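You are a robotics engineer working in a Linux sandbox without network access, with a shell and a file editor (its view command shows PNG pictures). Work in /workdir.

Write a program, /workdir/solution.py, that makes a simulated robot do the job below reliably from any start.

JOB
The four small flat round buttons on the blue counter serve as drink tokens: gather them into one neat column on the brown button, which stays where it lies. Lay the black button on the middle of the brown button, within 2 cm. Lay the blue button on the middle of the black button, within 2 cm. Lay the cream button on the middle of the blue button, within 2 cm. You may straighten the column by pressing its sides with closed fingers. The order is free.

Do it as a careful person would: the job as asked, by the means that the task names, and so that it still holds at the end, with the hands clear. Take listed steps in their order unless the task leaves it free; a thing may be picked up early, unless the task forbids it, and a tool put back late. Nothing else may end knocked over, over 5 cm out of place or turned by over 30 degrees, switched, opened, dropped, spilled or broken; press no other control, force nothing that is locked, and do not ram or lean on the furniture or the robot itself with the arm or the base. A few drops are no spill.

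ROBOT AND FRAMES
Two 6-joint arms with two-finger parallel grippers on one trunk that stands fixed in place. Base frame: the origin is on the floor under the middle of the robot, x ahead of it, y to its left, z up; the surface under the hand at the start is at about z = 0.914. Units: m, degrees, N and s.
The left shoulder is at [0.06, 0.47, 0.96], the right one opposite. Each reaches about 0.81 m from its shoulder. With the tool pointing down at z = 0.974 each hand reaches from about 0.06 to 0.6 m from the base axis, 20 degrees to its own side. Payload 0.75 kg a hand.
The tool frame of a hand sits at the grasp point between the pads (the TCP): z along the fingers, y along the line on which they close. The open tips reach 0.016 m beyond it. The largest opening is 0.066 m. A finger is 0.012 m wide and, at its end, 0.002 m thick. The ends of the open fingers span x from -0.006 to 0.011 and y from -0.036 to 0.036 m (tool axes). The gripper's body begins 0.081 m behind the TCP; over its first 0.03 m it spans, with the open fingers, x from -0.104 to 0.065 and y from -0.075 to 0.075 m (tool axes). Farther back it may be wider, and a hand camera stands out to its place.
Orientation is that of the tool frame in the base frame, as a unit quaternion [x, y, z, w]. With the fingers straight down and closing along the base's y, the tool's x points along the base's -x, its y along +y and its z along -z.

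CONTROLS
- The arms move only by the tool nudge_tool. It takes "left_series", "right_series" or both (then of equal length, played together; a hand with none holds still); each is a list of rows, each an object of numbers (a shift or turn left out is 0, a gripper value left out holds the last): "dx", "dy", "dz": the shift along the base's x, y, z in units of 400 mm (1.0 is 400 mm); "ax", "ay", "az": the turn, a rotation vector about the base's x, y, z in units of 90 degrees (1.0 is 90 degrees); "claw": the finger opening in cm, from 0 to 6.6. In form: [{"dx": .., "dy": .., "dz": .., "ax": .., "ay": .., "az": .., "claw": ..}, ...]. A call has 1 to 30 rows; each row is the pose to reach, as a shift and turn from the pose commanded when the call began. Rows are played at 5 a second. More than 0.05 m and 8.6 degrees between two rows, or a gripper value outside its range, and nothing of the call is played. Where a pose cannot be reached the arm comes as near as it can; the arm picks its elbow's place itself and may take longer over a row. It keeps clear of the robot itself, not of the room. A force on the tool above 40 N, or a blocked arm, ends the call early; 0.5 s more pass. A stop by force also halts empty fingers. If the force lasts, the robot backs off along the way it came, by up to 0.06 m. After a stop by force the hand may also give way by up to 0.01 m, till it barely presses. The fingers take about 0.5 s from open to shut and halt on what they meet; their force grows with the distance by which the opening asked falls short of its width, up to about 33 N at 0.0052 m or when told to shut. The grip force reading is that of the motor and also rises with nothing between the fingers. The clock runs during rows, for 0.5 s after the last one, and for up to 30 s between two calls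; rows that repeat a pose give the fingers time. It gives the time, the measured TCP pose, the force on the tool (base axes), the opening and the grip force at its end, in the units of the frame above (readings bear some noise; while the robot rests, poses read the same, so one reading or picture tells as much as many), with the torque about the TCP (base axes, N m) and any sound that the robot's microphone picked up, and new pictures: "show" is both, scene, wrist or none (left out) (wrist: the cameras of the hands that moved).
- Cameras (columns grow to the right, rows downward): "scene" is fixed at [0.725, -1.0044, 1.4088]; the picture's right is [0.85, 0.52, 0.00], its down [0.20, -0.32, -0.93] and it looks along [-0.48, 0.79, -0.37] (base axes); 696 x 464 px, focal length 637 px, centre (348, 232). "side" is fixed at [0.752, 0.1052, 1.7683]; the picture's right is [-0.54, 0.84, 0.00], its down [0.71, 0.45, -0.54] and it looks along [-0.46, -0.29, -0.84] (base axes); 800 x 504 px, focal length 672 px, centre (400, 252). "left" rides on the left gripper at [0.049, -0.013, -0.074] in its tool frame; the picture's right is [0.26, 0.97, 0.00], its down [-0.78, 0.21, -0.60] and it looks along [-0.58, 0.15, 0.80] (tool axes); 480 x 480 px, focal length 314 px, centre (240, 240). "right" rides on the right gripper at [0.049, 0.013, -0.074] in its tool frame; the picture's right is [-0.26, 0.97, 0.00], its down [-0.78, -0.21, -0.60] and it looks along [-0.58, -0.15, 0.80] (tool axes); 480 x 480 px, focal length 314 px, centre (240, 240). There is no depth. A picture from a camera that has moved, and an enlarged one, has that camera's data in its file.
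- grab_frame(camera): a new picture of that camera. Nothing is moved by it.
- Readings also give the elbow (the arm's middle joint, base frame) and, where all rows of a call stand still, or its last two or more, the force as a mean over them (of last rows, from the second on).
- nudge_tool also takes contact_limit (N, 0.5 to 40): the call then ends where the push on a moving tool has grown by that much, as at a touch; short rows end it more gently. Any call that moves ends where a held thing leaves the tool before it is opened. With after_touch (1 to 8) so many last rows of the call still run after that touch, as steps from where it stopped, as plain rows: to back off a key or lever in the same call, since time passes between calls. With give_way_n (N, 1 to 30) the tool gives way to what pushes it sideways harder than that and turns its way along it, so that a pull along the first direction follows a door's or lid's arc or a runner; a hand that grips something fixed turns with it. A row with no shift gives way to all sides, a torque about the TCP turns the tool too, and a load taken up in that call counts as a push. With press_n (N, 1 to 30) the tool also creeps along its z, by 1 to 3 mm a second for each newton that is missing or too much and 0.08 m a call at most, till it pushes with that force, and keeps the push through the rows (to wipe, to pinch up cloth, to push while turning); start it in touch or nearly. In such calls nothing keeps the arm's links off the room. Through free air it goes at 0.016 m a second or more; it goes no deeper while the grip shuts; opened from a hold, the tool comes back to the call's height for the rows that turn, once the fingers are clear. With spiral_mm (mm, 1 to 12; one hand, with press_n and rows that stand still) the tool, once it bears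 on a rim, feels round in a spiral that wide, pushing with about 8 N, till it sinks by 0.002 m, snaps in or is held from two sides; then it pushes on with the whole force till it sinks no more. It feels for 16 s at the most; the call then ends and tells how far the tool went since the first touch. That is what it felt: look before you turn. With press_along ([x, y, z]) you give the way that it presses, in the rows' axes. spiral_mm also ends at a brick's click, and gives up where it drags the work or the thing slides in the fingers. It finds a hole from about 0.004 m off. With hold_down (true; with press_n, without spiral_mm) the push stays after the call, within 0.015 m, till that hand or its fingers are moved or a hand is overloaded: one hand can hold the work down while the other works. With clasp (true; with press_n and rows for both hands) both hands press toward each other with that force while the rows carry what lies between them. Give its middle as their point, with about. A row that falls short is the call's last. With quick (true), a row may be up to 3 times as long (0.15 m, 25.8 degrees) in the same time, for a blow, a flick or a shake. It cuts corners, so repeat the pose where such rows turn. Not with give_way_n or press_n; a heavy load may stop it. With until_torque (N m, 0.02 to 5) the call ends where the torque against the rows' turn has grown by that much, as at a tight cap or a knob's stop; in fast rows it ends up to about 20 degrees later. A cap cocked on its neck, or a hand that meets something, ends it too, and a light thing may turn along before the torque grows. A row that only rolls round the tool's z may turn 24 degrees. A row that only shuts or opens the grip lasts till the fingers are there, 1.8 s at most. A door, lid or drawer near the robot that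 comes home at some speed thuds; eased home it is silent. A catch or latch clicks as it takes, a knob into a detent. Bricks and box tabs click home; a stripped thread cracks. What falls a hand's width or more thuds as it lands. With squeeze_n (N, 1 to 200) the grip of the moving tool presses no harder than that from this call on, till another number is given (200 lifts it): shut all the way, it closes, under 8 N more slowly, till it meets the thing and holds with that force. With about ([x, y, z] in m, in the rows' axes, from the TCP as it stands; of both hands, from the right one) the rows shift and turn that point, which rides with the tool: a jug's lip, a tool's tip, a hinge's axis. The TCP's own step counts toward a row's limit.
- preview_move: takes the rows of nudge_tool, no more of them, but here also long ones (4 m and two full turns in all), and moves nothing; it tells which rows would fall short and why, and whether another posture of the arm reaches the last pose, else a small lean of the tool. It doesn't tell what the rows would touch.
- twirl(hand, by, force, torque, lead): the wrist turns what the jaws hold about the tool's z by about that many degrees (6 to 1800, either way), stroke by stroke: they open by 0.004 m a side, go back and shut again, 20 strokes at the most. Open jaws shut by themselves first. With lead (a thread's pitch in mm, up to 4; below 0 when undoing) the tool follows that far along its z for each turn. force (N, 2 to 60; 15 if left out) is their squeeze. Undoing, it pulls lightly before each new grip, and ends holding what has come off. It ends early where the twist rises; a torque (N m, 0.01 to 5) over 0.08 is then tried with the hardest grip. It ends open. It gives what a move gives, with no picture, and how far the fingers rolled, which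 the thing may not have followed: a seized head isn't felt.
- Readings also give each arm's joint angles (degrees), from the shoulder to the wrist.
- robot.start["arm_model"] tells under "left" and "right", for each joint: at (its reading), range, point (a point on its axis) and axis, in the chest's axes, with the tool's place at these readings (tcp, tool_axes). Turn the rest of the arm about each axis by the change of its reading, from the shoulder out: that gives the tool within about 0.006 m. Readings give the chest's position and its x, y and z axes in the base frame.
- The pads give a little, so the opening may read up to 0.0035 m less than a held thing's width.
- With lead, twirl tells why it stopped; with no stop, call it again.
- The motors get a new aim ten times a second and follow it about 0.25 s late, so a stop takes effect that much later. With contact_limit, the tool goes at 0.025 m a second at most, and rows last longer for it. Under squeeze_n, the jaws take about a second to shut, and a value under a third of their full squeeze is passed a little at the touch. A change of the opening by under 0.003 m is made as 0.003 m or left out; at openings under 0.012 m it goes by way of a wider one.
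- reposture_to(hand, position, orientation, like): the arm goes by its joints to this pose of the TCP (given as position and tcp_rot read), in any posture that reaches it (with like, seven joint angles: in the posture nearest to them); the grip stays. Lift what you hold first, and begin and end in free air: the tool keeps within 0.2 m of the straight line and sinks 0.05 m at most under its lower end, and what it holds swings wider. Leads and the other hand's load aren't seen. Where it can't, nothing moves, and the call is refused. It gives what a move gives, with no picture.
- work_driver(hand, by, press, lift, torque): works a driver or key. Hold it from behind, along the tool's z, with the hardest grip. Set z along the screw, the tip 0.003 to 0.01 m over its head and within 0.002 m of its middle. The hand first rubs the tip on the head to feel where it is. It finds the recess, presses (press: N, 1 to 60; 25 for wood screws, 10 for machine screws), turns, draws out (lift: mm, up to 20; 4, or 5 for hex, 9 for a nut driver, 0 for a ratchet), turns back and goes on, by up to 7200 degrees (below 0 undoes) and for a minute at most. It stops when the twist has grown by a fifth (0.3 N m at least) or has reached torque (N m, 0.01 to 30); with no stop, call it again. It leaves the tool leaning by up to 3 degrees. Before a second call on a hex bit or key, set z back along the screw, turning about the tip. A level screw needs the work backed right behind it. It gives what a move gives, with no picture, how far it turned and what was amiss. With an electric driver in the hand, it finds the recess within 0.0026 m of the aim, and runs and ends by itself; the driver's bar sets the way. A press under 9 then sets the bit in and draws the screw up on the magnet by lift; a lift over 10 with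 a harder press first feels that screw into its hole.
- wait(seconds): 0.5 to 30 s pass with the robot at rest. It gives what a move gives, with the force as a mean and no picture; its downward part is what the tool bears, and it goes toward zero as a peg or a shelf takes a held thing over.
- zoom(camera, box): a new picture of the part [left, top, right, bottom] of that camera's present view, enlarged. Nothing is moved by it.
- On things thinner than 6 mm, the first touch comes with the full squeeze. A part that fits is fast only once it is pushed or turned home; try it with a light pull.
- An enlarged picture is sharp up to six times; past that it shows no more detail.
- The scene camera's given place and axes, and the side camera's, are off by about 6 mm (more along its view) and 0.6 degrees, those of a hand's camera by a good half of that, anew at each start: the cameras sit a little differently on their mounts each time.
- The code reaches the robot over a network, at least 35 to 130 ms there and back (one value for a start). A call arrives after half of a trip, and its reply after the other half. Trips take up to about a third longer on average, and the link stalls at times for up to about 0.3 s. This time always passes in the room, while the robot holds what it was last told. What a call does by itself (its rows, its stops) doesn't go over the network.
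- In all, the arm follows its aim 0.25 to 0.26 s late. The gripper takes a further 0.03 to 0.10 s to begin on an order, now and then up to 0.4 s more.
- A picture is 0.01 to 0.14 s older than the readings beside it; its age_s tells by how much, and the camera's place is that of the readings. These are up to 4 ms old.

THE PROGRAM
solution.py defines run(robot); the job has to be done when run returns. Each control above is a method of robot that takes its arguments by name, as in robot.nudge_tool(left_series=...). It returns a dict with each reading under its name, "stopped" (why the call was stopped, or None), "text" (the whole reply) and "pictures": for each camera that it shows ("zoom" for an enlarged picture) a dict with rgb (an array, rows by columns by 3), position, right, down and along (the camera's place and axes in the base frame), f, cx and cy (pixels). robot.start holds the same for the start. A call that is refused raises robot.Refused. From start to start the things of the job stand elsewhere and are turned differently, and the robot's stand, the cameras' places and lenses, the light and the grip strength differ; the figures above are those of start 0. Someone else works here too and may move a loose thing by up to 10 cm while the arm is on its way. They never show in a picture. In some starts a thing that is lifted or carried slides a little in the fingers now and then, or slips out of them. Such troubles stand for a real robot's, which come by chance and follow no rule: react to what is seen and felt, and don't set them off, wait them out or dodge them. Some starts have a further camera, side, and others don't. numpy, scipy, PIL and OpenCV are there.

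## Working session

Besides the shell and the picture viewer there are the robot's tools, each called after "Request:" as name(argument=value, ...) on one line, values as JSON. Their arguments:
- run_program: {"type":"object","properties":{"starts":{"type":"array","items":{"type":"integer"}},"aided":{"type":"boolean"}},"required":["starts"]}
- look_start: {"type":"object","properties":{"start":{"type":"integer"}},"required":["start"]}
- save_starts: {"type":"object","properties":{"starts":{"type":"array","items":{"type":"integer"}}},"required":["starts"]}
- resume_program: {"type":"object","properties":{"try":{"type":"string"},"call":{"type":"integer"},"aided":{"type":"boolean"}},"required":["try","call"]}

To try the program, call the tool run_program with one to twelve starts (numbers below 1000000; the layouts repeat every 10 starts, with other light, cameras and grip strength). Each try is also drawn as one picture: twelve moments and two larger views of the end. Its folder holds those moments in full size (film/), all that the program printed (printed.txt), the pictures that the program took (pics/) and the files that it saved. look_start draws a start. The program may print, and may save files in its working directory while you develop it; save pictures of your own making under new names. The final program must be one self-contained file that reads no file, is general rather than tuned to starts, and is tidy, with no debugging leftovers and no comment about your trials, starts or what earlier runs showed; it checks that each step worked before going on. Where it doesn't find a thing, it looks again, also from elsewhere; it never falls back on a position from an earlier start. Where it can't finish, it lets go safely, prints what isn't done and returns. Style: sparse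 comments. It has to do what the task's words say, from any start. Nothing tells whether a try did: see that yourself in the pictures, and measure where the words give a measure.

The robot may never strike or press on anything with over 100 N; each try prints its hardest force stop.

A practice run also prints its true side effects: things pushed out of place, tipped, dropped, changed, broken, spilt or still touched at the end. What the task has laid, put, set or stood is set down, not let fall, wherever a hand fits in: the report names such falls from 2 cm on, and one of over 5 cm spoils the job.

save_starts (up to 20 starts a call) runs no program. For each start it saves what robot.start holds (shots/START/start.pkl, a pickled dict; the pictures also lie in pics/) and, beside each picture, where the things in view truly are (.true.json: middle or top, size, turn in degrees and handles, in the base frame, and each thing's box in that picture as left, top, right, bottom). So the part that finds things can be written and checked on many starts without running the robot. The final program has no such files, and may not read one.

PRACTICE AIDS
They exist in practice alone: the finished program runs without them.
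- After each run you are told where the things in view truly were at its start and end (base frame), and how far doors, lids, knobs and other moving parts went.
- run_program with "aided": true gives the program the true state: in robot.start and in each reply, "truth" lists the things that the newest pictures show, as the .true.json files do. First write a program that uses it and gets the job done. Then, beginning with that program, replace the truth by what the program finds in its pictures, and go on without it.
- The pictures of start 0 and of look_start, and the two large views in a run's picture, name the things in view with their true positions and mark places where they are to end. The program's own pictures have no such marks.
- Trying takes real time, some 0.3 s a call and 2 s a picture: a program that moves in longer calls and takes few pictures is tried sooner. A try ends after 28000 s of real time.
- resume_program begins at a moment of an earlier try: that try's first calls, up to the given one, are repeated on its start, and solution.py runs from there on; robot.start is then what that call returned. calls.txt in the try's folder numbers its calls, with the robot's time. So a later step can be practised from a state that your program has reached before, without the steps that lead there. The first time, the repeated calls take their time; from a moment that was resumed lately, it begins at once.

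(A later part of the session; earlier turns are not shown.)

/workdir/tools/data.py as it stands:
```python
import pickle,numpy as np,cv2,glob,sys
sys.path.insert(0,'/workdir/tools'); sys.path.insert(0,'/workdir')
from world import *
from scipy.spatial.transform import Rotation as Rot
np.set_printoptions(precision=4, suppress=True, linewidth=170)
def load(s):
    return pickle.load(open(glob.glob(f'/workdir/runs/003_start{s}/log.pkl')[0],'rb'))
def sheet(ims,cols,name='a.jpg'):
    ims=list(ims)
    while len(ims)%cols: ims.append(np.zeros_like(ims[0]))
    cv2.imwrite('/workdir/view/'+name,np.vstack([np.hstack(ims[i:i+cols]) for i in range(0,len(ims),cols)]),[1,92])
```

```bash
cd /workdir && ls && cat core.py
```

```text
build.sh
core.py
pics
runs
shots
solution.py
start0
tools
view
"""Stack the black, blue and cream buttons on the brown one, guided by the hand cameras."""
import itertools
from collections import namedtuple

import cv2
import numpy as np
from scipy import ndimage
from scipy.optimize import least_squares, minimize
from scipy.spatial.transform import Rotation

ORDER = ("brown", "black", "blue", "cream")
# Direction of a face's contrast with the counter, in the plane of (redder, brighter).
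HUES = {"black": -82, "brown": -30, "blue": -156, "cream": 60}
COUNTER = 0.914
RADIUS, WAIST, RIM_RADIUS, THICKNESS = 0.013, 0.0015, 0.0123, 0.004
UP = np.array([0.0, 0.0, 1.0])
# The fingertips' edge that is lowest when the hand leans, in the tool frame.
TIP = np.array([0.008, 0.0, 0.016])
WRIST = np.array([0.0, 0.0, -0.2])
WIDE, OPEN = 6.6, 4.2
OPPONENT = np.array([[1 / 3, 1.2, 0], [1 / 3, -1.2, 1.2], [1 / 3, 0, -1.2]], np.float32)
FINGER = np.array([(0.0085, 0, 0.016), (0.0085, 0.002, 0.016), (-0.002, 0, 0.016), (-0.002, 0.002, 0.016),
                   (0.019, 0, -0.03), (0.019, 0.028, -0.03), (-0.032, 0, -0.05), (-0.032, 0.03, -0.05),
                   (0.019, 0.03, -0.05)])
HAND_BOXES = [((-0.003, -0.025, -0.015), (0.01, 0.025, 0.016)), ((-0.015, -0.04, -0.045), (0.02, 0.04, -0.015)),
              ((-0.028, -0.062, -0.07), (0.028, 0.062, -0.045)), ((-0.03, -0.078, -0.11), (0.035, 0.078, -0.07)),
              ((-0.107, -0.022, -0.135), (-0.03, 0.022, -0.095)), ((0.03, -0.03, -0.1), (0.065, 0.03, -0.07)),
              ((-0.035, -0.04, -0.235), (0.035, 0.04, -0.11))]

Site = namedtuple("Site", "foot axes error ground")
Route = namedtuple("Route", "merit arm pick place")


class Trouble(Exception):
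    """A step did not work out."""


class Missing(Trouble):
    """A button is not where it was last seen."""


def turn(vector):
    return Rotation.from_rotvec(vector).as_matrix()


def unit(vector):
    return vector / np.linalg.norm(vector, axis=-1, keepdims=True)


def apart(a, b):
    return np.linalg.norm((a - b)[..., :2], axis=-1)


def attitude(yaw, lean):
    """Tool axes with the fingers leaning from straight down toward the bearing yaw."""
    return Rotation.from_euler("ZY", [yaw, 180 - lean], degrees=True).as_matrix()


def ahead(axes):
    return unit(np.cross(axes[:, 1], UP))


def circle(radius, z, angles):
    return np.column_stack([radius * np.cos(angles), radius * np.sin(angles), np.full(len(angles), z)])


def around(count):
    return np.linspace(0, 2 * np.pi, count, endpoint=False)


def plane_grid(low, high, step, z):
    x, y = np.meshgrid(np.arange(low[0], high[0], step), np.arange(low[1], high[1], step), indexing="ij")
    return np.dstack([x, y, np.full_like(x, z)])


def blur(image, sigma):
    return cv2.GaussianBlur(image, (0, 0), sigma)


def remap(image, pixels):
    pixels = np.clip(pixels, -1e4, 1e4).astype(np.float32)
    return cv2.remap(image, pixels[..., 0], pixels[..., 1], cv2.INTER_LINEAR)


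def tone(rgb):
    return np.sqrt(rgb.astype(np.float32) + 8) @ OPPONENT


class View:
    """A picture with its pinhole camera, which hangs on the tool point pivot."""

    def __init__(self, rgb, mask, focal, centre, axes, place, pivot):
        self.rgb, self.mask, self.focal, self.centre = rgb, mask, focal, centre
        self.axes, self.place, self.pivot = axes, place, pivot

    def moved(self, rotation, shift=0.0):
        place = self.pivot + rotation @ (self.place - self.pivot) + shift
        return View(self.rgb, self.mask, self.focal, self.centre, rotation @ self.axes, place, self.pivot + shift)

    def without(self, *bodies):
        mask = self.mask.copy()
        for points in bodies:
            hull = cv2.convexHull(np.round(self.project(points)).astype(np.int32))
            cv2.fillConvexPoly(mask, hull, 0)
            cv2.polylines(mask, [hull], True, 0, 5)
        return View(self.rgb, mask, self.focal, self.centre, self.axes, self.place, self.pivot)

    def project(self, points):
        local = (points - self.place) @ self.axes
        return local[..., :2] / np.maximum(local[..., 2:], 1e-4) * self.focal + self.centre

    def cast(self, pixels, z):
        rays = np.insert((pixels - self.centre) / self.focal, 2, 1.0, axis=-1) @ self.axes.T
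        return self.place + rays * (z - self.place[2]) / rays[..., 2:]

    def sample(self, points):
        """The colours at a 2-D array of points, and which of them are in plain sight."""
        pixels = self.project(points)
        return remap(self.rgb, pixels).astype(np.float32), remap(self.mask, pixels) == 255


def camera_slip(views, axes, width):
    """How far the camera sits from its given place, in tool axes, going by the fingertips in its pictures."""
    view = views[-1]
    grey = np.sort([cv2.cvtColor(v.rgb, cv2.COLOR_RGB2GRAY) for v in views], axis=0)[-2].astype(np.float32)
    corners, pixels = [], []
    for side in (-1, 1):
        corner = view.pivot + axes @ (TIP + [0, side * width / 2, 0])
        expected = view.project(corner)
        left, top = (expected - 35).astype(int)
        window = cv2.resize(grey[top:top + 90, left:left + 70], None, fx=4, fy=4, interpolation=cv2.INTER_CUBIC)
        dark = (window < np.percentile(window, [4, 60]).mean()).astype(np.uint8)
        _, labels, stats, _ = cv2.connectedComponentsWithStats(dark)
        finger = np.argwhere(labels == 1 + stats[1:, cv2.CC_STAT_AREA].argmax())[:, ::-1]
        pointing = view.project(corner + axes @ [0.0006, -0.0005 * side, 0.0006]) - expected
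        corners.append(corner)
        pixels.append((finger[np.argmax(finger @ pointing)] + 0.5) / 4 - 0.5 + [left, top])
    return least_squares(lambda slip: (view.project(np.array(corners) - axes @ slip) - pixels).ravel(),
                         np.zeros(3)).x


def speckle(view, grid, step):
    rgb, seen = view.sample(grid)
    grey = np.log(rgb.mean(2) + 5)
    valid = (seen & (grey > 3.7)).astype(np.float32)
    fine = blur(grey, 0.0007 / step) - blur(grey * valid, 0.003 / step) / (blur(valid, 0.003 / step) + 1e-6)
    return np.clip(fine, -0.1, 0.1) * valid, cv2.erode(valid, np.ones((33, 33), np.uint8))


def match_counter(a, b, grid, step, reach):
    """Pixels in two views that show the same patches of counter."""
    (first, seen), (second, also_seen) = speckle(a, grid, step), speckle(b, grid, step)
    r, s = 14, int(reach / step)
    here, there = [], []
    for i, j in itertools.product(*(range(r + s, size - r - s, r) for size in seen.shape)):
        if not seen[i, j]:
            continue
        fit = cv2.matchTemplate(second[i - r - s:i + r + s + 1, j - r - s:j + r + s + 1],
                                first[i - r:i + r + 1, j - r:j + r + 1], cv2.TM_CCOEFF_NORMED)
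        _, best, _, (m, n) = cv2.minMaxLoc(fit)
        if best > 0.6 and 0 < m < 2 * s and 0 < n < 2 * s and also_seen[i + n - s, j + m - s]:
            before, after = fit[[n - 1, n], [m, m - 1]], fit[[n + 1, n], [m, m + 1]]
            shift = np.array([n - s, m - s]) + 0.5 * (after - before) / (2 * best - before - after + 1e-9)
            here.append(grid[i, j])
            there.append(grid[i, j] + step * np.append(shift, 0))
    return a.project(np.reshape(here, (-1, 3))), b.project(np.reshape(there, (-1, 3)))


def align(views, ground, low, high, step, reaches, slack):
    """The hand's attitude error and the counter's height that make its speckle agree between views."""
    prior = np.concatenate([[0.06] * 3, [0.01], np.tile([slack] * 3 + [0.0005] * 3, len(views))])

    def corrected(x):
        return [v.moved(turn(own[:3]) @ turn(x[:3]), own[3:]) for v, own in zip(views, x[4:].reshape(-1, 6))]

    def gaps(x):
        now, z = corrected(x), ground + x[3]
        return np.vstack([(a.cast(u, z) - b.cast(v, z))[:, :2] for a, b, (u, v) in zip(now, now[1:], matches)])

    def residuals(x, tolerance):
        gap = gaps(x) / tolerance
        return np.append(gap / np.sqrt(1 + (gap ** 2).sum(1, keepdims=True) / 2), x / prior)

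    x = np.zeros(len(prior))
    for reach in reaches:
        now, grid = corrected(x), plane_grid(low, high, step, ground + x[3])
        matches = [match_counter(a, b, grid, step, reach) for a, b in zip(now, now[1:])]
        for tolerance in (reach / 4, reach / 16, step / 2):
            x = least_squares(residuals, x, x_scale=prior, max_nfev=15, args=(tolerance,)).x
    if (np.linalg.norm(gaps(x), axis=1) < step).sum() < 12:
        raise Trouble("the counter does not show well enough")
    return turn(x[:3]), ground + x[3], corrected(x)


def stereo_points(a, b, size=400, focal=250.0):
    baseline, right = np.linalg.norm(b.place - a.place), unit(b.place - a.place)
    down = unit(np.cross(a.axes[:, 2] + b.axes[:, 2], right))
    shifts = 16 * int(np.ceil(focal * baseline / 0.16 / 16))
    u, v = np.meshgrid(np.arange(-shifts, size) - size / 2, np.arange(size) - size / 2)
    rays = np.cross(right, down) + (u[..., None] * right + v[..., None] * down) / focal
    matcher = cv2.StereoSGBM_create(0, shifts, 5, 600, 2400, 1, 15, 15, 100, 1, cv2.STEREO_SGBM_MODE_HH)
    shift = matcher.compute(*(w.sample(w.place + rays)[0].astype(np.uint8) for w in (a, b))) / 16
    depth = focal * baseline / np.maximum(shift, 0.1)
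    points = a.place + rays * depth[..., None]
    return points[(depth < 1) & a.sample(points)[1] & b.sample(points)[1]]


class Obstacles:
    """What stands on the counter, from stereo between neighbouring views."""
    LOW, CELL, SHAPE = np.array([0.1, -0.7, COUNTER]), 0.01, (75, 140, 36)

    def __init__(self, sweeps):
        votes, hit = np.zeros(self.SHAPE, int), np.zeros(self.SHAPE, bool)
        for views in sweeps:
            for pair in [*zip(views, views[1:]), *zip(views, views[2:])]:
                cells = np.round((stereo_points(*pair) - self.LOW) / self.CELL)
                filled = np.histogramdd(cells, [np.arange(n + 1) - 0.5 for n in self.SHAPE])[0] >= 4
                filled[:, :, :2] = False
                votes += ndimage.maximum_filter(filled, 3)
                hit |= filled
        self.distance = ndimage.distance_transform_edt(~(hit & (votes >= 3))) * self.CELL
        self.hand = np.vstack([list(itertools.product(*(np.linspace(a, b, int((b - a) / 0.015) + 2)
                                                        for a, b in zip(*box)))) for box in HAND_BOXES]) - TIP

    def clearance(self, tip, axes):
        cells = (tip + self.hand @ axes.T - self.LOW) / self.CELL
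        return ndimage.map_coordinates(self.distance, cells.T, order=1, mode="nearest").min()


def rim_map(view, grid, step):
    """How well each place is ringed by an edge of a button's size, and how much of that ring is in sight."""
    rgb, seen = view.sample(grid)
    smooth = blur(tone(rgb), 1.0)
    du, dv = cv2.Sobel(smooth, -1, 1, 0) / 8, cv2.Sobel(smooth, -1, 0, 1) / 8
    size = np.sqrt((du ** 2 + dv ** 2).sum(2))
    weight = seen / (size + 0.5 * blur(size, 3) + 0.06)
    total = np.zeros((*seen.shape, 2), np.float32)
    for c, s, _ in circle(1, 0, around(32)[:16]).tolist():
        edge = (np.linalg.norm(c * du + s * dv, axis=2) - np.linalg.norm(c * dv - s * du, axis=2)) * weight
        for r in (RIM_RADIUS / step, -RIM_RADIUS / step):
            total += cv2.warpAffine(np.dstack([edge, seen]), np.array([[1, 0, r * c], [0, 1, r * s]]),
                                    seen.shape[::-1])
    return total / 32


def colour_of(views, top):
    """The name that fits a face's colour, if any, and how patchy the colour around it is."""
    points = top + np.array([circle(r / 1000, 0, around(24)) for r in (2, 7, 9, 10.5, 21, 27, 33, 39)])
    readings = []
    for view in views:
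        rgb, seen = view.sample(points)
        face, surround = np.log(rgb[:4][seen[:4]] + 12), np.log(rgb[4:][seen[4:]] + 12)
        if len(face) >= 60 and len(surround) >= 30:
            ground = np.median(surround, axis=0)
            contrast = face.mean(0) - ground
            patchy = np.percentile(abs((surround - ground) @ [1, 0, -1]), 75)
            readings.append((contrast[0] - contrast[2], contrast.mean(), patchy))
    if not readings:
        return None, 0.0
    redder, brighter, patchy = np.mean(readings, axis=0)
    off = {name: abs((np.degrees(np.arctan2(brighter, redder)) - hue + 180) % 360 - 180) for name, hue in HUES.items()}
    name = min(off, key=off.get)
    return name if off[name] < 25 and np.hypot(redder, brighter) > 0.13 else None, patchy


def find_buttons(views, low, high, heights, step):
    """For each colour in sight, a score and the middle of the button's underside."""
    found = {}
    for z in heights:
        grid = plane_grid(low, high, step, z + THICKNESS)
        total = sum(rim_map(view, grid, step) for view in views)
        score = total[..., 0] / np.maximum(total[..., 1], 1.2)
        peaks = (score == ndimage.maximum_filter(score, int(0.02 / step))) & (score > 0.3)
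        for value, top in zip(score[peaks], grid[peaks]):
            name, patchy = colour_of(views, top)
            value -= max(0.0, patchy - 0.07)
            if name and value > found.get(name, (0.3,))[0]:
                found[name] = (value, top - THICKNESS * UP)
    return found


def outline(view, foot, tilt, lag=0.0):
    """Pixels along a button's rim and along the near half of its waist."""
    toward = (view.place - foot) @ tilt
    near = np.arctan2(toward[1], toward[0]) + np.radians(np.linspace(-80, 80, 25))
    points = np.vstack([circle(RIM_RADIUS, THICKNESS, around(56) + lag), circle(RADIUS, WAIST, near + lag)])
    return view.project(foot + points @ tilt.T)


def edge_profiles(view, foot, tilt, basis):
    """Edge strength across each outline point, and how far each basis step moves that point across."""
    pixels = outline(view, foot, tilt)
    along = unit(outline(view, foot, tilt, 0.01) - pixels)
    across = along[:, ::-1] * [1, -1]
    strip = pixels[:, None] + across[:, None] * np.arange(-30, 30.1, 0.5)[:, None]
    image = tone(view.rgb)
    profile = np.mean([remap(image, strip + s * along[:, None]) for s in (-1.5, 0, 1.5)], axis=0)
    edge = 2 * np.linalg.norm(ndimage.gaussian_filter1d(profile, 1.6, axis=1, order=1), axis=2)
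    edge /= ndimage.gaussian_filter1d(edge, 8, axis=1) + 0.15
    seen = remap(view.mask, strip) == 255
    slope = np.array([100 * ((outline(view, foot + b / 100, tilt) - pixels) * across).sum(1) for b in basis])
    return np.where(seen, edge - 0.7, 0.0), slope


def fit_button(views, foot, reach, depth, tilt=np.eye(3)):
    """Refine a button's place by its outline; also tells how clearly that outline shows."""
    steps = np.array(list(itertools.product(*(np.linspace(-1, 1, n) for n in (17, 17, 9)))))

    def support(x):
        index = 2 * (x @ slope + 30)
        rows = np.broadcast_to(np.arange(len(edge)), index.shape)
        return ndimage.map_coordinates(edge, [rows, index], order=1).mean(-1)

    for span in (1.0, 0.3):
        ray = unit(foot - views[-1].place)
        side = unit(np.cross(ray, UP))
< truncated lines 328-401 >
...ck([picture[k] for k in ("right", "down", "along")])).as_matrix()
        view = View(rgb, np.full(rgb.shape[:2], 255, np.uint8), picture["f"],
                    np.array([picture["cx"], picture["cy"]]) - 0.5, axes, np.array(picture["position"]), self.tcp)
        view = view.moved(self.error)
        return view if self.slip is None else self.fitted(view, self.axes)

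    def fitted(self, view, axes):
        """The view from the camera's true seat, with the fingers masked."""
        view = view.moved(np.eye(3))
        view.place = view.place + axes @ self.slip
        finger = FINGER + [0, max(self.width / 2, RADIUS + 0.0005), 0]
        return view.without(*(view.pivot + (finger * [1, side, 1]) @ axes.T for side in (-1, 1)))

    def true_up(self, views, low, high, step, reaches, slack):
        rotation, self.ground, aligned = align(views, self.ground, low, high, step, reaches, slack)
        self.error = rotation @ self.error
        return [view.moved(rotation) for view in views], aligned

    def sweep(self, x, height, lean):
        """Aligned pictures from along this arm's half of the counter."""
        views, attitudes = [], []
        for y, yaw in zip(np.linspace(0.41, 0.05, 7), np.linspace(0, -30, 7)):
            self.move(np.array([x, self.sign * y, COUNTER + height]), attitude(self.sign * yaw, lean))
            views.append(self.look())
            attitudes.append(self.axes)
        if self.slip is None:
            self.slip = camera_slip(views, self.axes, self.width)
            views = [self.fitted(view, axes) for view, axes in zip(views, attitudes)]
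        middle = self.sign * 0.18
        return self.true_up(views, (0.22, middle - 0.36), (0.66, middle + 0.36), 0.001, (0.018, 0.005), 0.004)[1]

    def home_in(self, goal, axes, measure, tolerance):
        """Come straight down on a goal that is measured anew on the way, keeping above it till lined up."""
        for _ in range(16):
            off, height = apart(goal, self.tip), self.tip[2] - goal[2]
            if height < 0.0004:
                break
            aim = max(0.0, 0.45 * height - 0.0008)
            if off > tolerance:
                aim = max(aim, min(0.004, height - 0.0003))
            self.move(goal + aim * UP, axes if height > 0.015 else None, pace=0.006)
            if aim > 0.003:
                goal = measure()
        if apart(goal, self.tip) > 2 * tolerance or self.tip[2] > goal[2] + 0.0012:
            raise Trouble("the hand did not line up")


class Job:
    def __init__(self, robot):
        self.arms = [Arm(robot, side) for side in ("left", "right")]
        self.spots, self.bare, self.obstacles = {}, [], None
        self.stacked, self.surveys = 1, 0

    def park(self, arm):
        if not arm.parked:
            arm.rise(COUNTER + (0.08 if self.obstacles else 0.17))
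            self.travel(arm, np.array([0.27, arm.sign * 0.42, COUNTER + 0.19]), attitude(0, 10))
            arm.grip(WIDE)
            arm.parked = True

    def travel(self, arm, goal, axes, pace=0.03):
        """Go to a pose by the lowest and straightest way that keeps clear of things."""
        start, start_axes = arm.tip, arm.axes
        spin = Rotation.from_matrix(axes @ start_axes.T).as_rotvec()
        aside = np.cross(goal - start, UP) / max(apart(goal, start), 0.01)
        ways = [[(start + lift * UP, 0.0), ((start + goal) / 2 + lift * UP + detour * aside, 0.5),
                 (goal + lift * UP, 1.0), (goal, 1.0)]
                for lift in (0, 0.03, 0.06, 0.1) for detour in (0, 0.05, -0.05, 0.1, -0.1)]

        def room(way):
            return min(self.obstacles.clearance(a + (b - a) * f, turn(spin * (u + (v - u) * f)) @ start_axes)
                       for (a, u), (b, v) in zip([(start, 0.0)] + way, way) for f in np.linspace(0, 1, 8))

        way = ways[0]
        if self.obstacles:
            rooms = np.minimum([room(way) for way in ways], 0.035)
            way = ways[np.argmax(rooms > rooms.max() - 0.005)]
        for tip, share in way[-1:] if way is ways[0] else way:
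            if np.linalg.norm(tip - arm.tip) > 0.005 or share == 1:
                arm.move(tip, turn(spin * share) @ start_axes, pace)

    def survey(self):
        """Sweep with both hand cameras to find the buttons and what stands around them."""
        x, height, lean = ((0.26, 0.19, 10), (0.28, 0.16, 20), (0.24, 0.17, 0))[self.surveys % 3]
        self.surveys += 1
        sweeps, finds = [], []
        for arm in self.arms:
            for each in self.arms:
                self.park(each)
            views = arm.sweep(x, height, lean)
            views = [view.moved(np.eye(3), (COUNTER - arm.ground) * UP) for view in views]
            middle = arm.sign * 0.1
            sweeps.append(views)
            finds.append(find_buttons(views, (0.2, middle - 0.38), (0.7, middle + 0.38), [COUNTER], 0.00125))
        pairs = [finds[1][name][1] - finds[0][name][1] for name in finds[0] if name in finds[1]]
        half = np.median([d for d in pairs if np.linalg.norm(d) < 0.06] or [np.zeros(3)], axis=0) / 2
        self.obstacles = Obstacles([[view.moved(np.eye(3), arm.sign * half) for view in views]
                                    for arm, views in zip(self.arms, sweeps)])
        for name in ORDER:
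            seen = [(found[name][0], found[name][1] + arm.sign * half)
                    for arm, found in zip(self.arms, finds) if name in found]
            if seen:
                self.spots[name] = max(seen, key=lambda each: each[0])[1]
        self.bare += self.spots.values()

    def stances(self, arm, spot):
        """For each lean of the hand within reach, the merit and axes of its best bearing over a spot."""
        bearing = np.degrees(np.arctan2(*(spot - arm.shoulder)[1::-1]))
        others = [other for other in self.spots.values() if 0.015 < apart(other, spot) < 0.08]
        best = {}
        for lean, swing in itertools.product(range(15, 41, 5), range(-60, 61, 15)):
            axes = attitude(bearing + swing, lean)
            stretch = np.linalg.norm(spot + 0.04 * UP + axes @ (WRIST - TIP) - arm.shoulder)
            if stretch > 0.595:
                continue
            room = min(self.obstacles.clearance(spot + height * UP, axes) for height in (0, 0.04, 0.08))
            jaws = spot + np.outer([-0.028, -0.014, 0.014, 0.028], axes[:, 1])
            crowding = sum(max(0.0, 0.025 - apart(jaws, other).min()) for other in others)
            merit = (min(room, 0.04) - 3 * crowding - 0.4 * max(0.0, stretch - 0.55)
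                     - 1e-4 * abs(swing) - 4e-4 * abs(lean - 20))
            if lean not in best or merit > best[lean][0]:
                best[lean] = (merit, axes)
        return best

    def route(self, start, end):
        """The best arm and attitudes for a transfer; one lean at both ends keeps the button level."""
        routes = [Route(-np.inf, None, None, None)]
        for arm in self.arms:
            picks, places = self.stances(arm, start), self.stances(arm, end)
            for lean in picks.keys() & places.keys():
                merits = sorted([picks[lean][0], places[lean][0]])
                routes.append(Route(0.8 * merits[0] + 0.2 * merits[1], arm, picks[lean][1], places[lean][1]))
        return max(routes, key=lambda route: route.merit)

    def stopover(self, name):
        """The bare place on the counter that serves best on a button's way to the column, and its merit."""
        places = [a + (b - a) * share for a, b in itertools.combinations(self.bare[:4], 2)
                  for share in (0, 0.25, 0.5, 0.75, 1)]
        places = [place for place in places if min(apart(place, spot) for spot in self.spots.values()) > 0.05]
        merits = [min(self.route(self.spots[name], place).merit, self.route(place, self.spots["brown"]).merit)
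                  for place in places]
        return max(zip(merits, places), key=lambda each: each[0], default=(-np.inf, None))

    def inspect(self, arm, spot, axes, name=None):
        """Come down over a spot with an empty hand; true up the hand there and measure the named button."""
        for other in self.arms:
            if other is not arm:
                self.park(other)
        arm.rise(COUNTER + 0.05)
        base = np.append(spot[:2], arm.ground + spot[2] - COUNTER)
        self.travel(arm, base + 0.085 * UP - 0.02 * ahead(axes), axes)
        if abs(arm.width - OPEN / 100) > 0.004:
            arm.grip(OPEN)
        arm.rise(base[2] + 0.075)
        views = [arm.look()]
        arm.settle(base + 0.05 * UP, axes)
        views.append(arm.look())
        views, aligned = arm.true_up(views, base - 0.12, base + 0.12, 0.0007, (0.008, 0.003), 0.001)
        heights = arm.ground + THICKNESS * np.arange(4)
        found = find_buttons(aligned, base - 0.13, base + 0.13, heights, 0.001)
        self.remember(arm, found, name)
        foot = found[name][1] if name else np.append(spot[:2], arm.ground)
        if apart(foot, arm.tip) > 0.008:
            arm.settle(foot + 0.048 * UP, axes)
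        arm.settle(foot + 0.027 * UP - 0.002 * ahead(axes), axes)
        views.append(arm.look())
        _, aligned = arm.true_up(views, foot - 0.12, foot + 0.12, 0.0007, (0.003,), 0.001)
        if name is None:
            return Site(np.append(foot[:2], arm.ground), axes, arm.error, arm.ground)
        found = find_buttons(aligned[1:], foot - 0.04, foot + 0.04, arm.ground + THICKNESS * np.arange(4), 0.0008)
        if name not in found:
            raise Trouble(f"the {name} button went out of sight")
        foot, _ = fit_button(aligned[1:], found[name][1], 0.002, 0.005)
        self.spots[name][2] = COUNTER + foot[2] - arm.ground
        return Site(foot, axes, arm.error, arm.ground)

    def remember(self, arm, found, wanted):
        """Take note of buttons that have moved, and give up the approach if that bears on it."""
        seen = {name: foot + (COUNTER - arm.ground) * UP for name, (score, foot) in found.items()
                if score > 0.4 or name == wanted}
        moved = [name for name in seen if name not in self.spots or apart(seen[name], self.spots[name]) > 0.035]
        if moved:
            self.spots.update(seen)
        if wanted and wanted not in seen:
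            raise Missing(f"the {wanted} button is not where it was")
        if wanted in moved:
            raise Trouble(f"the {wanted} button has moved")

    def pinch(self, arm, name, site):
        """Take a button by its edge; gives its place and its axes in the tool frame."""
        foot = site.foot

        def goal():
            return foot - 0.002 * ahead(site.axes) + 0.001 * UP

        def measure():
            nonlocal foot
            foot, support = fit_button([arm.look()], foot, 0.002, 0.0015)
            if support < 0.25:
                raise Trouble(f"the {name} button went out of sight")
            return goal()

        arm.home_in(goal(), site.axes, measure, 0.002)
        arm.grip(0)
        if not 0.019 < arm.width < 0.028:
            arm.grip(OPEN)
            raise Trouble(f"the fingers missed the {name} button")
        return (foot - arm.tip) @ arm.axes * [1, 0, 1], arm.axes.T

    def lay(self, arm, hold, site, below):
        """Carry the held button low to a site and set it down there, on the named button or on the counter."""
        offset, button_axes = hold
        arm.rise(max(arm.ground + 0.025, site.foot[2] + 0.02))
        arm.error, arm.ground = site.error, site.ground
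        target = site.foot
        seat = (THICKNESS if below else 0.0) * UP
        self.travel(arm, target + seat + 0.028 * UP - site.axes @ offset, site.axes, pace=0.02)

        def measure():
            nonlocal offset, target
            if not arm.holding:
                raise Trouble("the button slipped out")
            view, tilt = arm.look(), arm.axes @ button_axes
            held, support = fit_button([view], arm.tip + arm.axes @ offset, 0.002, 0.002, tilt)
            if support < 0.15:
                raise Trouble("the button has shifted in the fingers")
            offset = (held - arm.tip) @ arm.axes
            if below and held[2] - target[2] > 0.026:
                body = held + np.vstack([circle(RADIUS, z, around(16)) for z in (0, THICKNESS)]) @ tilt.T
                target, support = fit_button([view.without(body)], target, 0.003, 0.001)
                if support < 0.2:
                    raise Trouble(f"the {below} button is not where it was")
            return target + seat + 0.0008 * UP - arm.axes @ offset

        arm.home_in(measure(), site.axes, measure, 0.001)
        arm.grip(OPEN)
        return target

    def transfer(self, name, spot, below=None):
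        route = self.route(self.spots[name], spot)
        arm = route.arm
        if arm is None:
            raise Trouble(f"the {name} button is out of reach")
        end = self.inspect(arm, spot, route.place, below)
        start = self.inspect(arm, self.spots[name], route.pick, name)
        hold = self.pinch(arm, name, start)
        try:
            target = self.lay(arm, hold, end, below)
        except Trouble:
            if arm.holding:
                self.lay(arm, hold, start, None)
            else:
                self.spots[name] = np.append(arm.tip[:2], COUNTER)
            raise
        self.spots[name] = spot + (THICKNESS if below else 0.0) * UP
        if below:
            laid = self.inspect(arm, self.spots[name], route.place, name)
            level = (laid.foot[2] - laid.ground) / THICKNESS
            if abs(level - self.stacked) > 0.45 or apart(laid.foot, target) > 0.005:
                raise Trouble(f"the {name} button does not lie on the middle of the {below} one")
            self.stacked += 1

    def step(self):
        name, below = ORDER[self.stacked], ORDER[self.stacked - 1]
        if name not in self.spots or below not in self.spots:
            raise Missing("not all the buttons have been found")
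        merit = self.route(self.spots[name], self.spots[below]).merit
        if merit < 0:
            relay_merit, place = self.stopover(name)
            if relay_merit > merit + 0.01:
                return self.transfer(name, place)
        self.transfer(name, self.spots[below], below)

    def work(self):
        lost = True
        for _ in range(20):
            try:
                if lost:
                    self.survey()
                    lost = False
                self.step()
            except Trouble as trouble:
                print(f"Looking again: {trouble}.")
                lost = lost or isinstance(trouble, Missing)
            if self.stacked == len(ORDER) or self.surveys > 6:
                break
        for arm in self.arms:
            self.park(arm)


def run(robot):
    job = Job(robot)
    job.work()
    if job.stacked == len(ORDER):
        print("Done: the black, blue and cream buttons stand on the brown one.")
    else:
        print("Not done: these buttons are not on the column:", ", ".join(ORDER[job.stacked:]))
```

```bash
cd /workdir && cat tools/hook.py tools/lg.py tools/res.py build.sh; ls runs | tail -30
```

```text
# ---- dev hook ----
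import pickle as _pk, time as _tm, traceback as _tb
_LOG = []; _TXT = []
def _say(*a): _TXT.append(' '.join(str(x) for x in a))
def _mm(v): return np.round(np.asarray(v) * 1000, 1).tolist()
class _Rec:
    def __init__(s, r): s.r = r; s.start = r.start; s.Refused = r.Refused; _LOG.append(('start', {}, dict(r.start)))
    def __getattr__(s, n):
        def f(**k):
            out = getattr(s.r, n)(**k); _LOG.append((n, k, out)); return out
        return f
def _wrap(owner, name, fn):
    orig = owner[name] if isinstance(owner, dict) else getattr(owner, name)
    def f(*a, **k):
        try: out = orig(*a, **k)
        except Trouble as e:
            _say('  !', name, e); raise
        fn(out, *a, **k); return out
    if isinstance(owner, dict): owner[name] = f
    else: setattr(owner, name, f)
def _mv(out, arm, tip, axes=None, *a, **k):
    e = Rotation.from_matrix(arm.axes @ axes.T).as_rotvec(degrees=True).round(1).tolist() if axes is not None else ''
    _say(len(_LOG) - 1, 't%.0f' % arm.reading['t'], arm.side[0], 'to', _mm(tip - [0, 0, arm.ground]), 'err', _mm(arm.tip - tip), e, 'F', arm.reading[arm.side + '_force'], 'w', arm.width)
_wrap(Arm, 'move', _mv)
_wrap(Arm, 'grip', lambda o, arm, c, *a, **k: _say(len(_LOG) - 1, 'grip', c, arm.width, _mm(arm.tip - [0, 0, arm.ground]), 'F', arm.reading[arm.side + '_force']))
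_G = globals()
_wrap(_G, 'align', lambda o, *a, **k: _say('  align', np.degrees(Rotation.from_matrix(o[0]).as_rotvec()).round(2).tolist(), _mm(o[1] - COUNTER)))
_wrap(_G, 'camera_slip', lambda o, *a, **k: _say('  slip', _mm(o)))
_wrap(_G, 'find_buttons', lambda o, *a, **k: _say('  found', {n: (round(float(s), 2), _mm(f - [0, 0, a[3][0]])) for n, (s, f) in o.items()}))
_wrap(_G, 'fit_button', lambda o, v, f, *a, **k: _say('  fit', len(_LOG) - 1, _mm(o[0] - [0, 0, COUNTER]), 'd', _mm(o[0] - f), 's %.2f' % o[1]))
_wrap(Job, 'inspect', lambda o, j, arm, spot, axes, name=None, *a, **k: _say('INSPECTED', arm.side, name, _mm(o.foot - [0, 0, o.ground]), 'lean %.0f yaw %.0f' % (np.degrees(np.arccos(-axes[2, 2])), np.degrees(np.arctan2(axes[1, 2], axes[0, 2])))))
_FITS = []
def _keep(v): return (v.rgb, np.packbits(v.mask > 0), v.focal, v.centre, v.axes, v.place, v.pivot)
_wrap(_G, 'fit_button', lambda o, v, *a, **k: _FITS.append(('fit', len(_LOG) - 1, [_keep(w) for w in v], a, o)))
_wrap(_G, 'find_buttons', lambda o, v, *a, **k: _FITS.append(('find', len(_LOG) - 1, [_keep(w) for w in v], a, o)))
_wrap(Obstacles, '__init__', lambda o, s, sw: _FITS.append(('obst', len(_LOG) - 1, [[_keep(w) for w in v] for v in sw], (), np.argwhere(s.distance == 0))))
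_run = run
def run(robot):
    t = _tm.process_time()
    try: _run(_Rec(robot))
    except Exception:
        _say(_tb.format_exc()); print(_tb.format_exc()[-600:])
    print('calls', len(_LOG), 'cpu %.0f' % (_tm.process_time() - t))
    _pk.dump((_LOG, _FITS), open('log.pkl', 'wb'))
    open('trace.txt', 'w').write('\n'.join(_TXT).replace(', ', ','))
import sys,pickle,glob,numpy as np,cv2
sys.dont_write_bytecode=True
sys.path.insert(0,'/workdir'); sys.path.insert(0,'/workdir/tools')
import core; from core import *
from data import sheet
import world
def path(r): return sorted(glob.glob(f'/workdir/runs/*start{r}'))[-1] if str(r).isdigit() else f'/workdir/runs/{r}'
def load(r): return pickle.load(open(path(r)+'/log.pkl','rb'))
def V(t): return View(t[0],(np.unpackbits(t[1]).reshape(480,480)*255).astype(np.uint8),*t[2:])
def crop(v,foot,tilt=np.eye(3),label='',w=80,h=75,k=2,mask=True,dy=0):
    o=outline(v,foot,tilt); u=np.clip(o.mean(0).astype(int)+[0,dy],[w,h],[480-w,480-h]); sl=np.s_[u[1]-h:u[1]+h,u[0]-w:u[0]+w]
    im=cv2.resize(v.rgb[sl],None,fx=k,fy=k,interpolation=cv2.INTER_CUBIC)[:,:,::-1].copy()
    if mask:
        m=cv2.resize(v.mask[sl],None,fx=k,fy=k,interpolation=0); im[cv2.morphologyEx(m,cv2.MORPH_GRADIENT,np.ones((2,2),np.uint8))>0]=(0,0,255)
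    for a in (o-u+[w,h]+.5)*k-.5: cv2.circle(im,(int(round(a[0])),int(round(a[1]))),1,(0,255,0),-1)
    cv2.putText(im,label,(3,14),0,.45,(0,255,255)); return im
if __name__=='__main__':
    L,F=load(sys.argv[1]); lo,hi=int(sys.argv[2]),int(sys.argv[3])
    sheet([crop(V(v[-1]),o[0],a[3] if len(a)>3 else np.eye(3),f'{i} s{o[1]:.2f}',dy=-10) for k,i,v,a,o in F if k=='fit' and lo<=i<=hi],6)
import sys,glob,re,os
for d in sorted(glob.glob('/workdir/runs/%s_start*'%sys.argv[1])):
    t=open(d+'/trace.txt').read().split('\n') if os.path.exists(d+'/trace.txt') else []
    F=[sum(float(x)**2 for x in m.group(1).split(','))**.5 for l in t for m in [re.search(r'F \[(.*?)\]',l)] if m]
    print(d.split('_')[-1],'Fmax %.0f'%max(F+[0]),' '.join(l.split()[1][0]+':'+l.split()[2][:3]+'/'+l.split()[-3]+'/'+l.split()[-1] for l in t if l.startswith('INSP')))
    print('     grips',' '.join('%s'%l.split()[3][2:] for l in t if ' grip 0 ' in l), [l for l in t if l.startswith('  !')])
#!/bin/sh
cd /workdir; if [ "$1" = final ]; then cp core.py solution.py; else cat core.py tools/hook.py > solution.py; fi; python3 -c "import ast;ast.parse(open('solution.py').read())"
002_start0
003_start20
003_start21
003_start22
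003_start23
003_start24
003_start25
003_start26
003_start27
003_start28
003_start29
004_start30
005_start31
005_start32
005_start33
005_start34
005_start35
005_start36
005_start37
005_start38
005_start39
replay
```

```bash
cd /workdir && sed -n 322,404p core.py
```

```text
                     options=dict(xatol=0.005, fatol=1e-4, initial_simplex=x + 0.1 * np.eye(4, 3))).x
        foot = foot + x @ basis
    return foot, support(x)


class Arm:
    """One arm. The joints lag behind their command, so every move is asked from the measured pose."""

    def __init__(self, robot, side):
        self.robot, self.side, self.sign = robot, side, 1 if side == "left" else -1
        self.reading = robot.start
        self.shoulder = np.add(robot.start["arm_model"][side]["point"][1], robot.start["chest position"])
        self.error, self.slip, self.ground = np.eye(3), None, COUNTER
        self.shut, self.parked = False, False

    @property
    def tcp(self):
        return np.array(self.reading[self.side + "_position"])

    @property
    def axes(self):
        return self.error @ Rotation.from_quat(self.reading[self.side + "_tcp_rot"]).as_matrix()

    @property
    def tip(self):
        return self.tcp + self.axes @ TIP

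    @property
    def width(self):
        return self.reading[self.side + "_width"]

    @property
    def holding(self):
        return self.shut and self.width > 0.002

    def play(self, rows, **options):
        self.parked = False
        self.reading = self.robot.nudge_tool(**{self.side + "_series": rows}, **options)
        if self.reading["stopped"]:
            raise Trouble(f"the {self.side} arm was stopped: {self.reading['stopped']}")

    def move(self, tip, axes=None, pace=0.03):
        axes = self.axes if axes is None else axes
        shift = tip - axes @ TIP - self.tcp
        spin = Rotation.from_matrix(self.error.T @ axes @ self.axes.T @ self.error).as_rotvec(degrees=True)
        count = int(min(28, 1 + max(np.linalg.norm(shift) / pace, np.linalg.norm(spin) / 7)))
        whole = np.concatenate([shift / 0.4, spin / 90])
        self.play([dict(zip(("dx", "dy", "dz", "ax", "ay", "az"), (whole * min(1, i / count)).tolist()))
                   for i in range(1, count + 2)])

    def settle(self, tip, axes):
        for _ in range(3):
            self.move(tip, axes, pace=0.02)
            if np.linalg.norm(self.tip - tip) < 0.006:
                break

    def rise(self, z):
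        for _ in range(3):
            if self.tip[2] < z - 0.005:
                self.move(np.append(self.tip[:2], z + 0.005), pace=0.02)

    def grip(self, claw):
        self.shut = claw == 0
        self.play([{"claw": claw}] * 4)

    def look(self):
        picture = self.robot.grab_frame(camera=self.side)["pictures"][self.side]
        rgb = np.asarray(picture["rgb"])
        axes = Rotation.from_matrix(np.column_stack([picture[k] for k in ("right", "down", "along")])).as_matrix()
        view = View(rgb, np.full(rgb.shape[:2], 255, np.uint8), picture["f"],
                    np.array([picture["cx"], picture["cy"]]) - 0.5, axes, np.array(picture["position"]), self.tcp)
        view = view.moved(self.error)
        return view if self.slip is None else self.fitted(view, self.axes)

    def fitted(self, view, axes):
        """The view from the camera's true seat, with the fingers masked."""
        view = view.moved(np.eye(3))
        view.place = view.place + axes @ self.slip
        finger = FINGER + [0, max(self.width / 2, RADIUS + 0.0005), 0]
        return view.without(*(view.pivot + (finger * [1, side, 1]) @ axes.T for side in (-1, 1)))

    def true_up(self, views, low, high, step, reaches, slack):
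        rotation, self.ground, aligned = align(views, self.ground, low, high, step, reaches, slack)
```

```bash
cd /workdir && ls runs/005_start32; cat runs/005_start32/printed.txt | head -40; python3 tools/res.py 005
```

```text
calls.txt
film
film.png
log.pkl
pics
printed.txt
solution.py
trace.txt
Looking again: the fingers missed the black button.
Looking again: the fingers missed the black button.
Looking again: the fingers missed the black button.
Looking again: the fingers missed the black button.
Looking again: the black button has moved.
Looking again: the fingers missed the black button.
Looking again: the fingers missed the blue button.
Looking again: the blue button is not where it was.
Looking again: the black button is not where it was.
Looking again: the black button is not where it was.
Looking again: the black button is not where it was.
Looking again: the black button is not where it was.
Looking again: the black button is not where it was.
Looking again: the black button is not where it was.
Not done: these buttons are not on the column: blue, cream
calls 568 cpu 309
start31 Fmax 27 r:bro/20/62 r:bla/20/33 r:bro/20/62 r:bla/20/48 r:bla/20/62 l:bla/20/-58 l:blu/20/-41 l:blu/20/-58 l:blu/20/-58 l:cre/20/-44 l:cre/20/-58
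     grips 0 0229 0235 0241 []
start32 Fmax 31 r:bro/30/58 r:bla/30/18 r:bro/30/58 r:bla/30/18 r:bro/30/58 r:bla/30/18 r:bro/30/58 r:bla/30/18 r:bro/30/58 r:bro/30/58 r:bla/30/46 r:bro/30/58 r:bla/30/46 r:bla/30/58 l:bla/20/-52 l:blu/20/-25 l:bla/20/-52 l:blu/20/-25
     grips 0 0 0 0 0 0236 0 0238 ['  ! inspect the black button has moved', '  ! inspect the blue button is not where it was', '  ! inspect the black button is not where it was', '  ! inspect the black button is not where it was', '  ! inspect the black button is not where it was', '  ! inspect the black button is not where it was', '  ! inspect the black button is not where it was', '  ! inspect the black button is not where it was']
start33 Fmax 25 r:bro/15/63 r:bla/15/56 r:bla/15/63 l:bla/20/-61 l:blu/20/-44 l:blu/20/-61 l:blu/30/-61 l:cre/30/-49 l:cre/30/-61
     grips 023 023 023 []
start34 Fmax 30 l:bro/30/-44 l:bla/30/-50 l:bla/30/-44 l:bla/20/-44 l:blu/20/1 l:bla/20/-44 l:blu/20/1 l:blu/20/-44 l:blu/35/-44 l:cre/35/-34 l:cre/35/-44
     grips 0243 0 023 023 []
start35 Fmax 34 r:bro/20/53 r:bla/20/43 r:bro/20/53 r:bla/20/43 r:bla/20/53 r:bla/40/53 r:blu/40/56 r:blu/40/53 r:blu/30/53 r:cre/30/47 r:cre/30/53
     grips 0 023 023 0245 []
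start36 Fmax 26 r:bro/30/58 r:bla/30/49 r:bla/30/58 l:bla/20/-55 l:blu/20/-9 l:bla/20/-55 l:blu/20/-9 l:blu/20/-55 l:blu/35/-55 l:cre/35/-8 l:cre/35/-55
     grips 0228 0 0243 0228 []
start37 Fmax 29 r:bro/20/52 r:bla/20/25 r:bro/20/22 r:bla/20/25 r:bla/20/22 r:bla/20/37 r:blu/20/54 r:blu/20/37
     grips 0 0243 0245 ['  ! inspect the black button is not where it was', '  ! inspect the black button is not where it was', '  ! inspect the black button is not where it was', '  ! inspect the black button is not where it was', '  ! inspect the black button is not where it was', '  ! inspect the black button is not where it was', '  ! inspect the black button is not where it was']
start38 Fmax 28 l:bro/25/-59 l:bla/25/-52 l:bro/25/-59 l:bla/25/-52 l:bla/25/-59 l:bla/20/-44 l:blu/20/-19 l:bla/20/-44 l:blu/20/-34 l:blu/20/-44 l:blu/20/-59 l:cre/20/-25 l:cre/20/-59
     grips 0227 023 0 023 023 []
start39 Fmax 36 r:bro/30/53 r:bla/30/33 r:bro/30/53 r:bla/30/33 r:bro/30/53 r:bla/30/33 r:bro/30/53 r:bla/30/33 r:bla/30/53 l:bla/30/-46 l:blu/30/-21 l:blu/30/-46
     grips 0 0 0228 0228 ['  ! inspect the black button is not where it was', '  ! inspect the black button is not where it was', '  ! inspect the black button is not where it was', '  ! inspect the black button is not where it was', '  ! inspect the black button is not where it was', '  ! inspect the black button is not where it was', '  ! inspect the black button is not where it was']
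```

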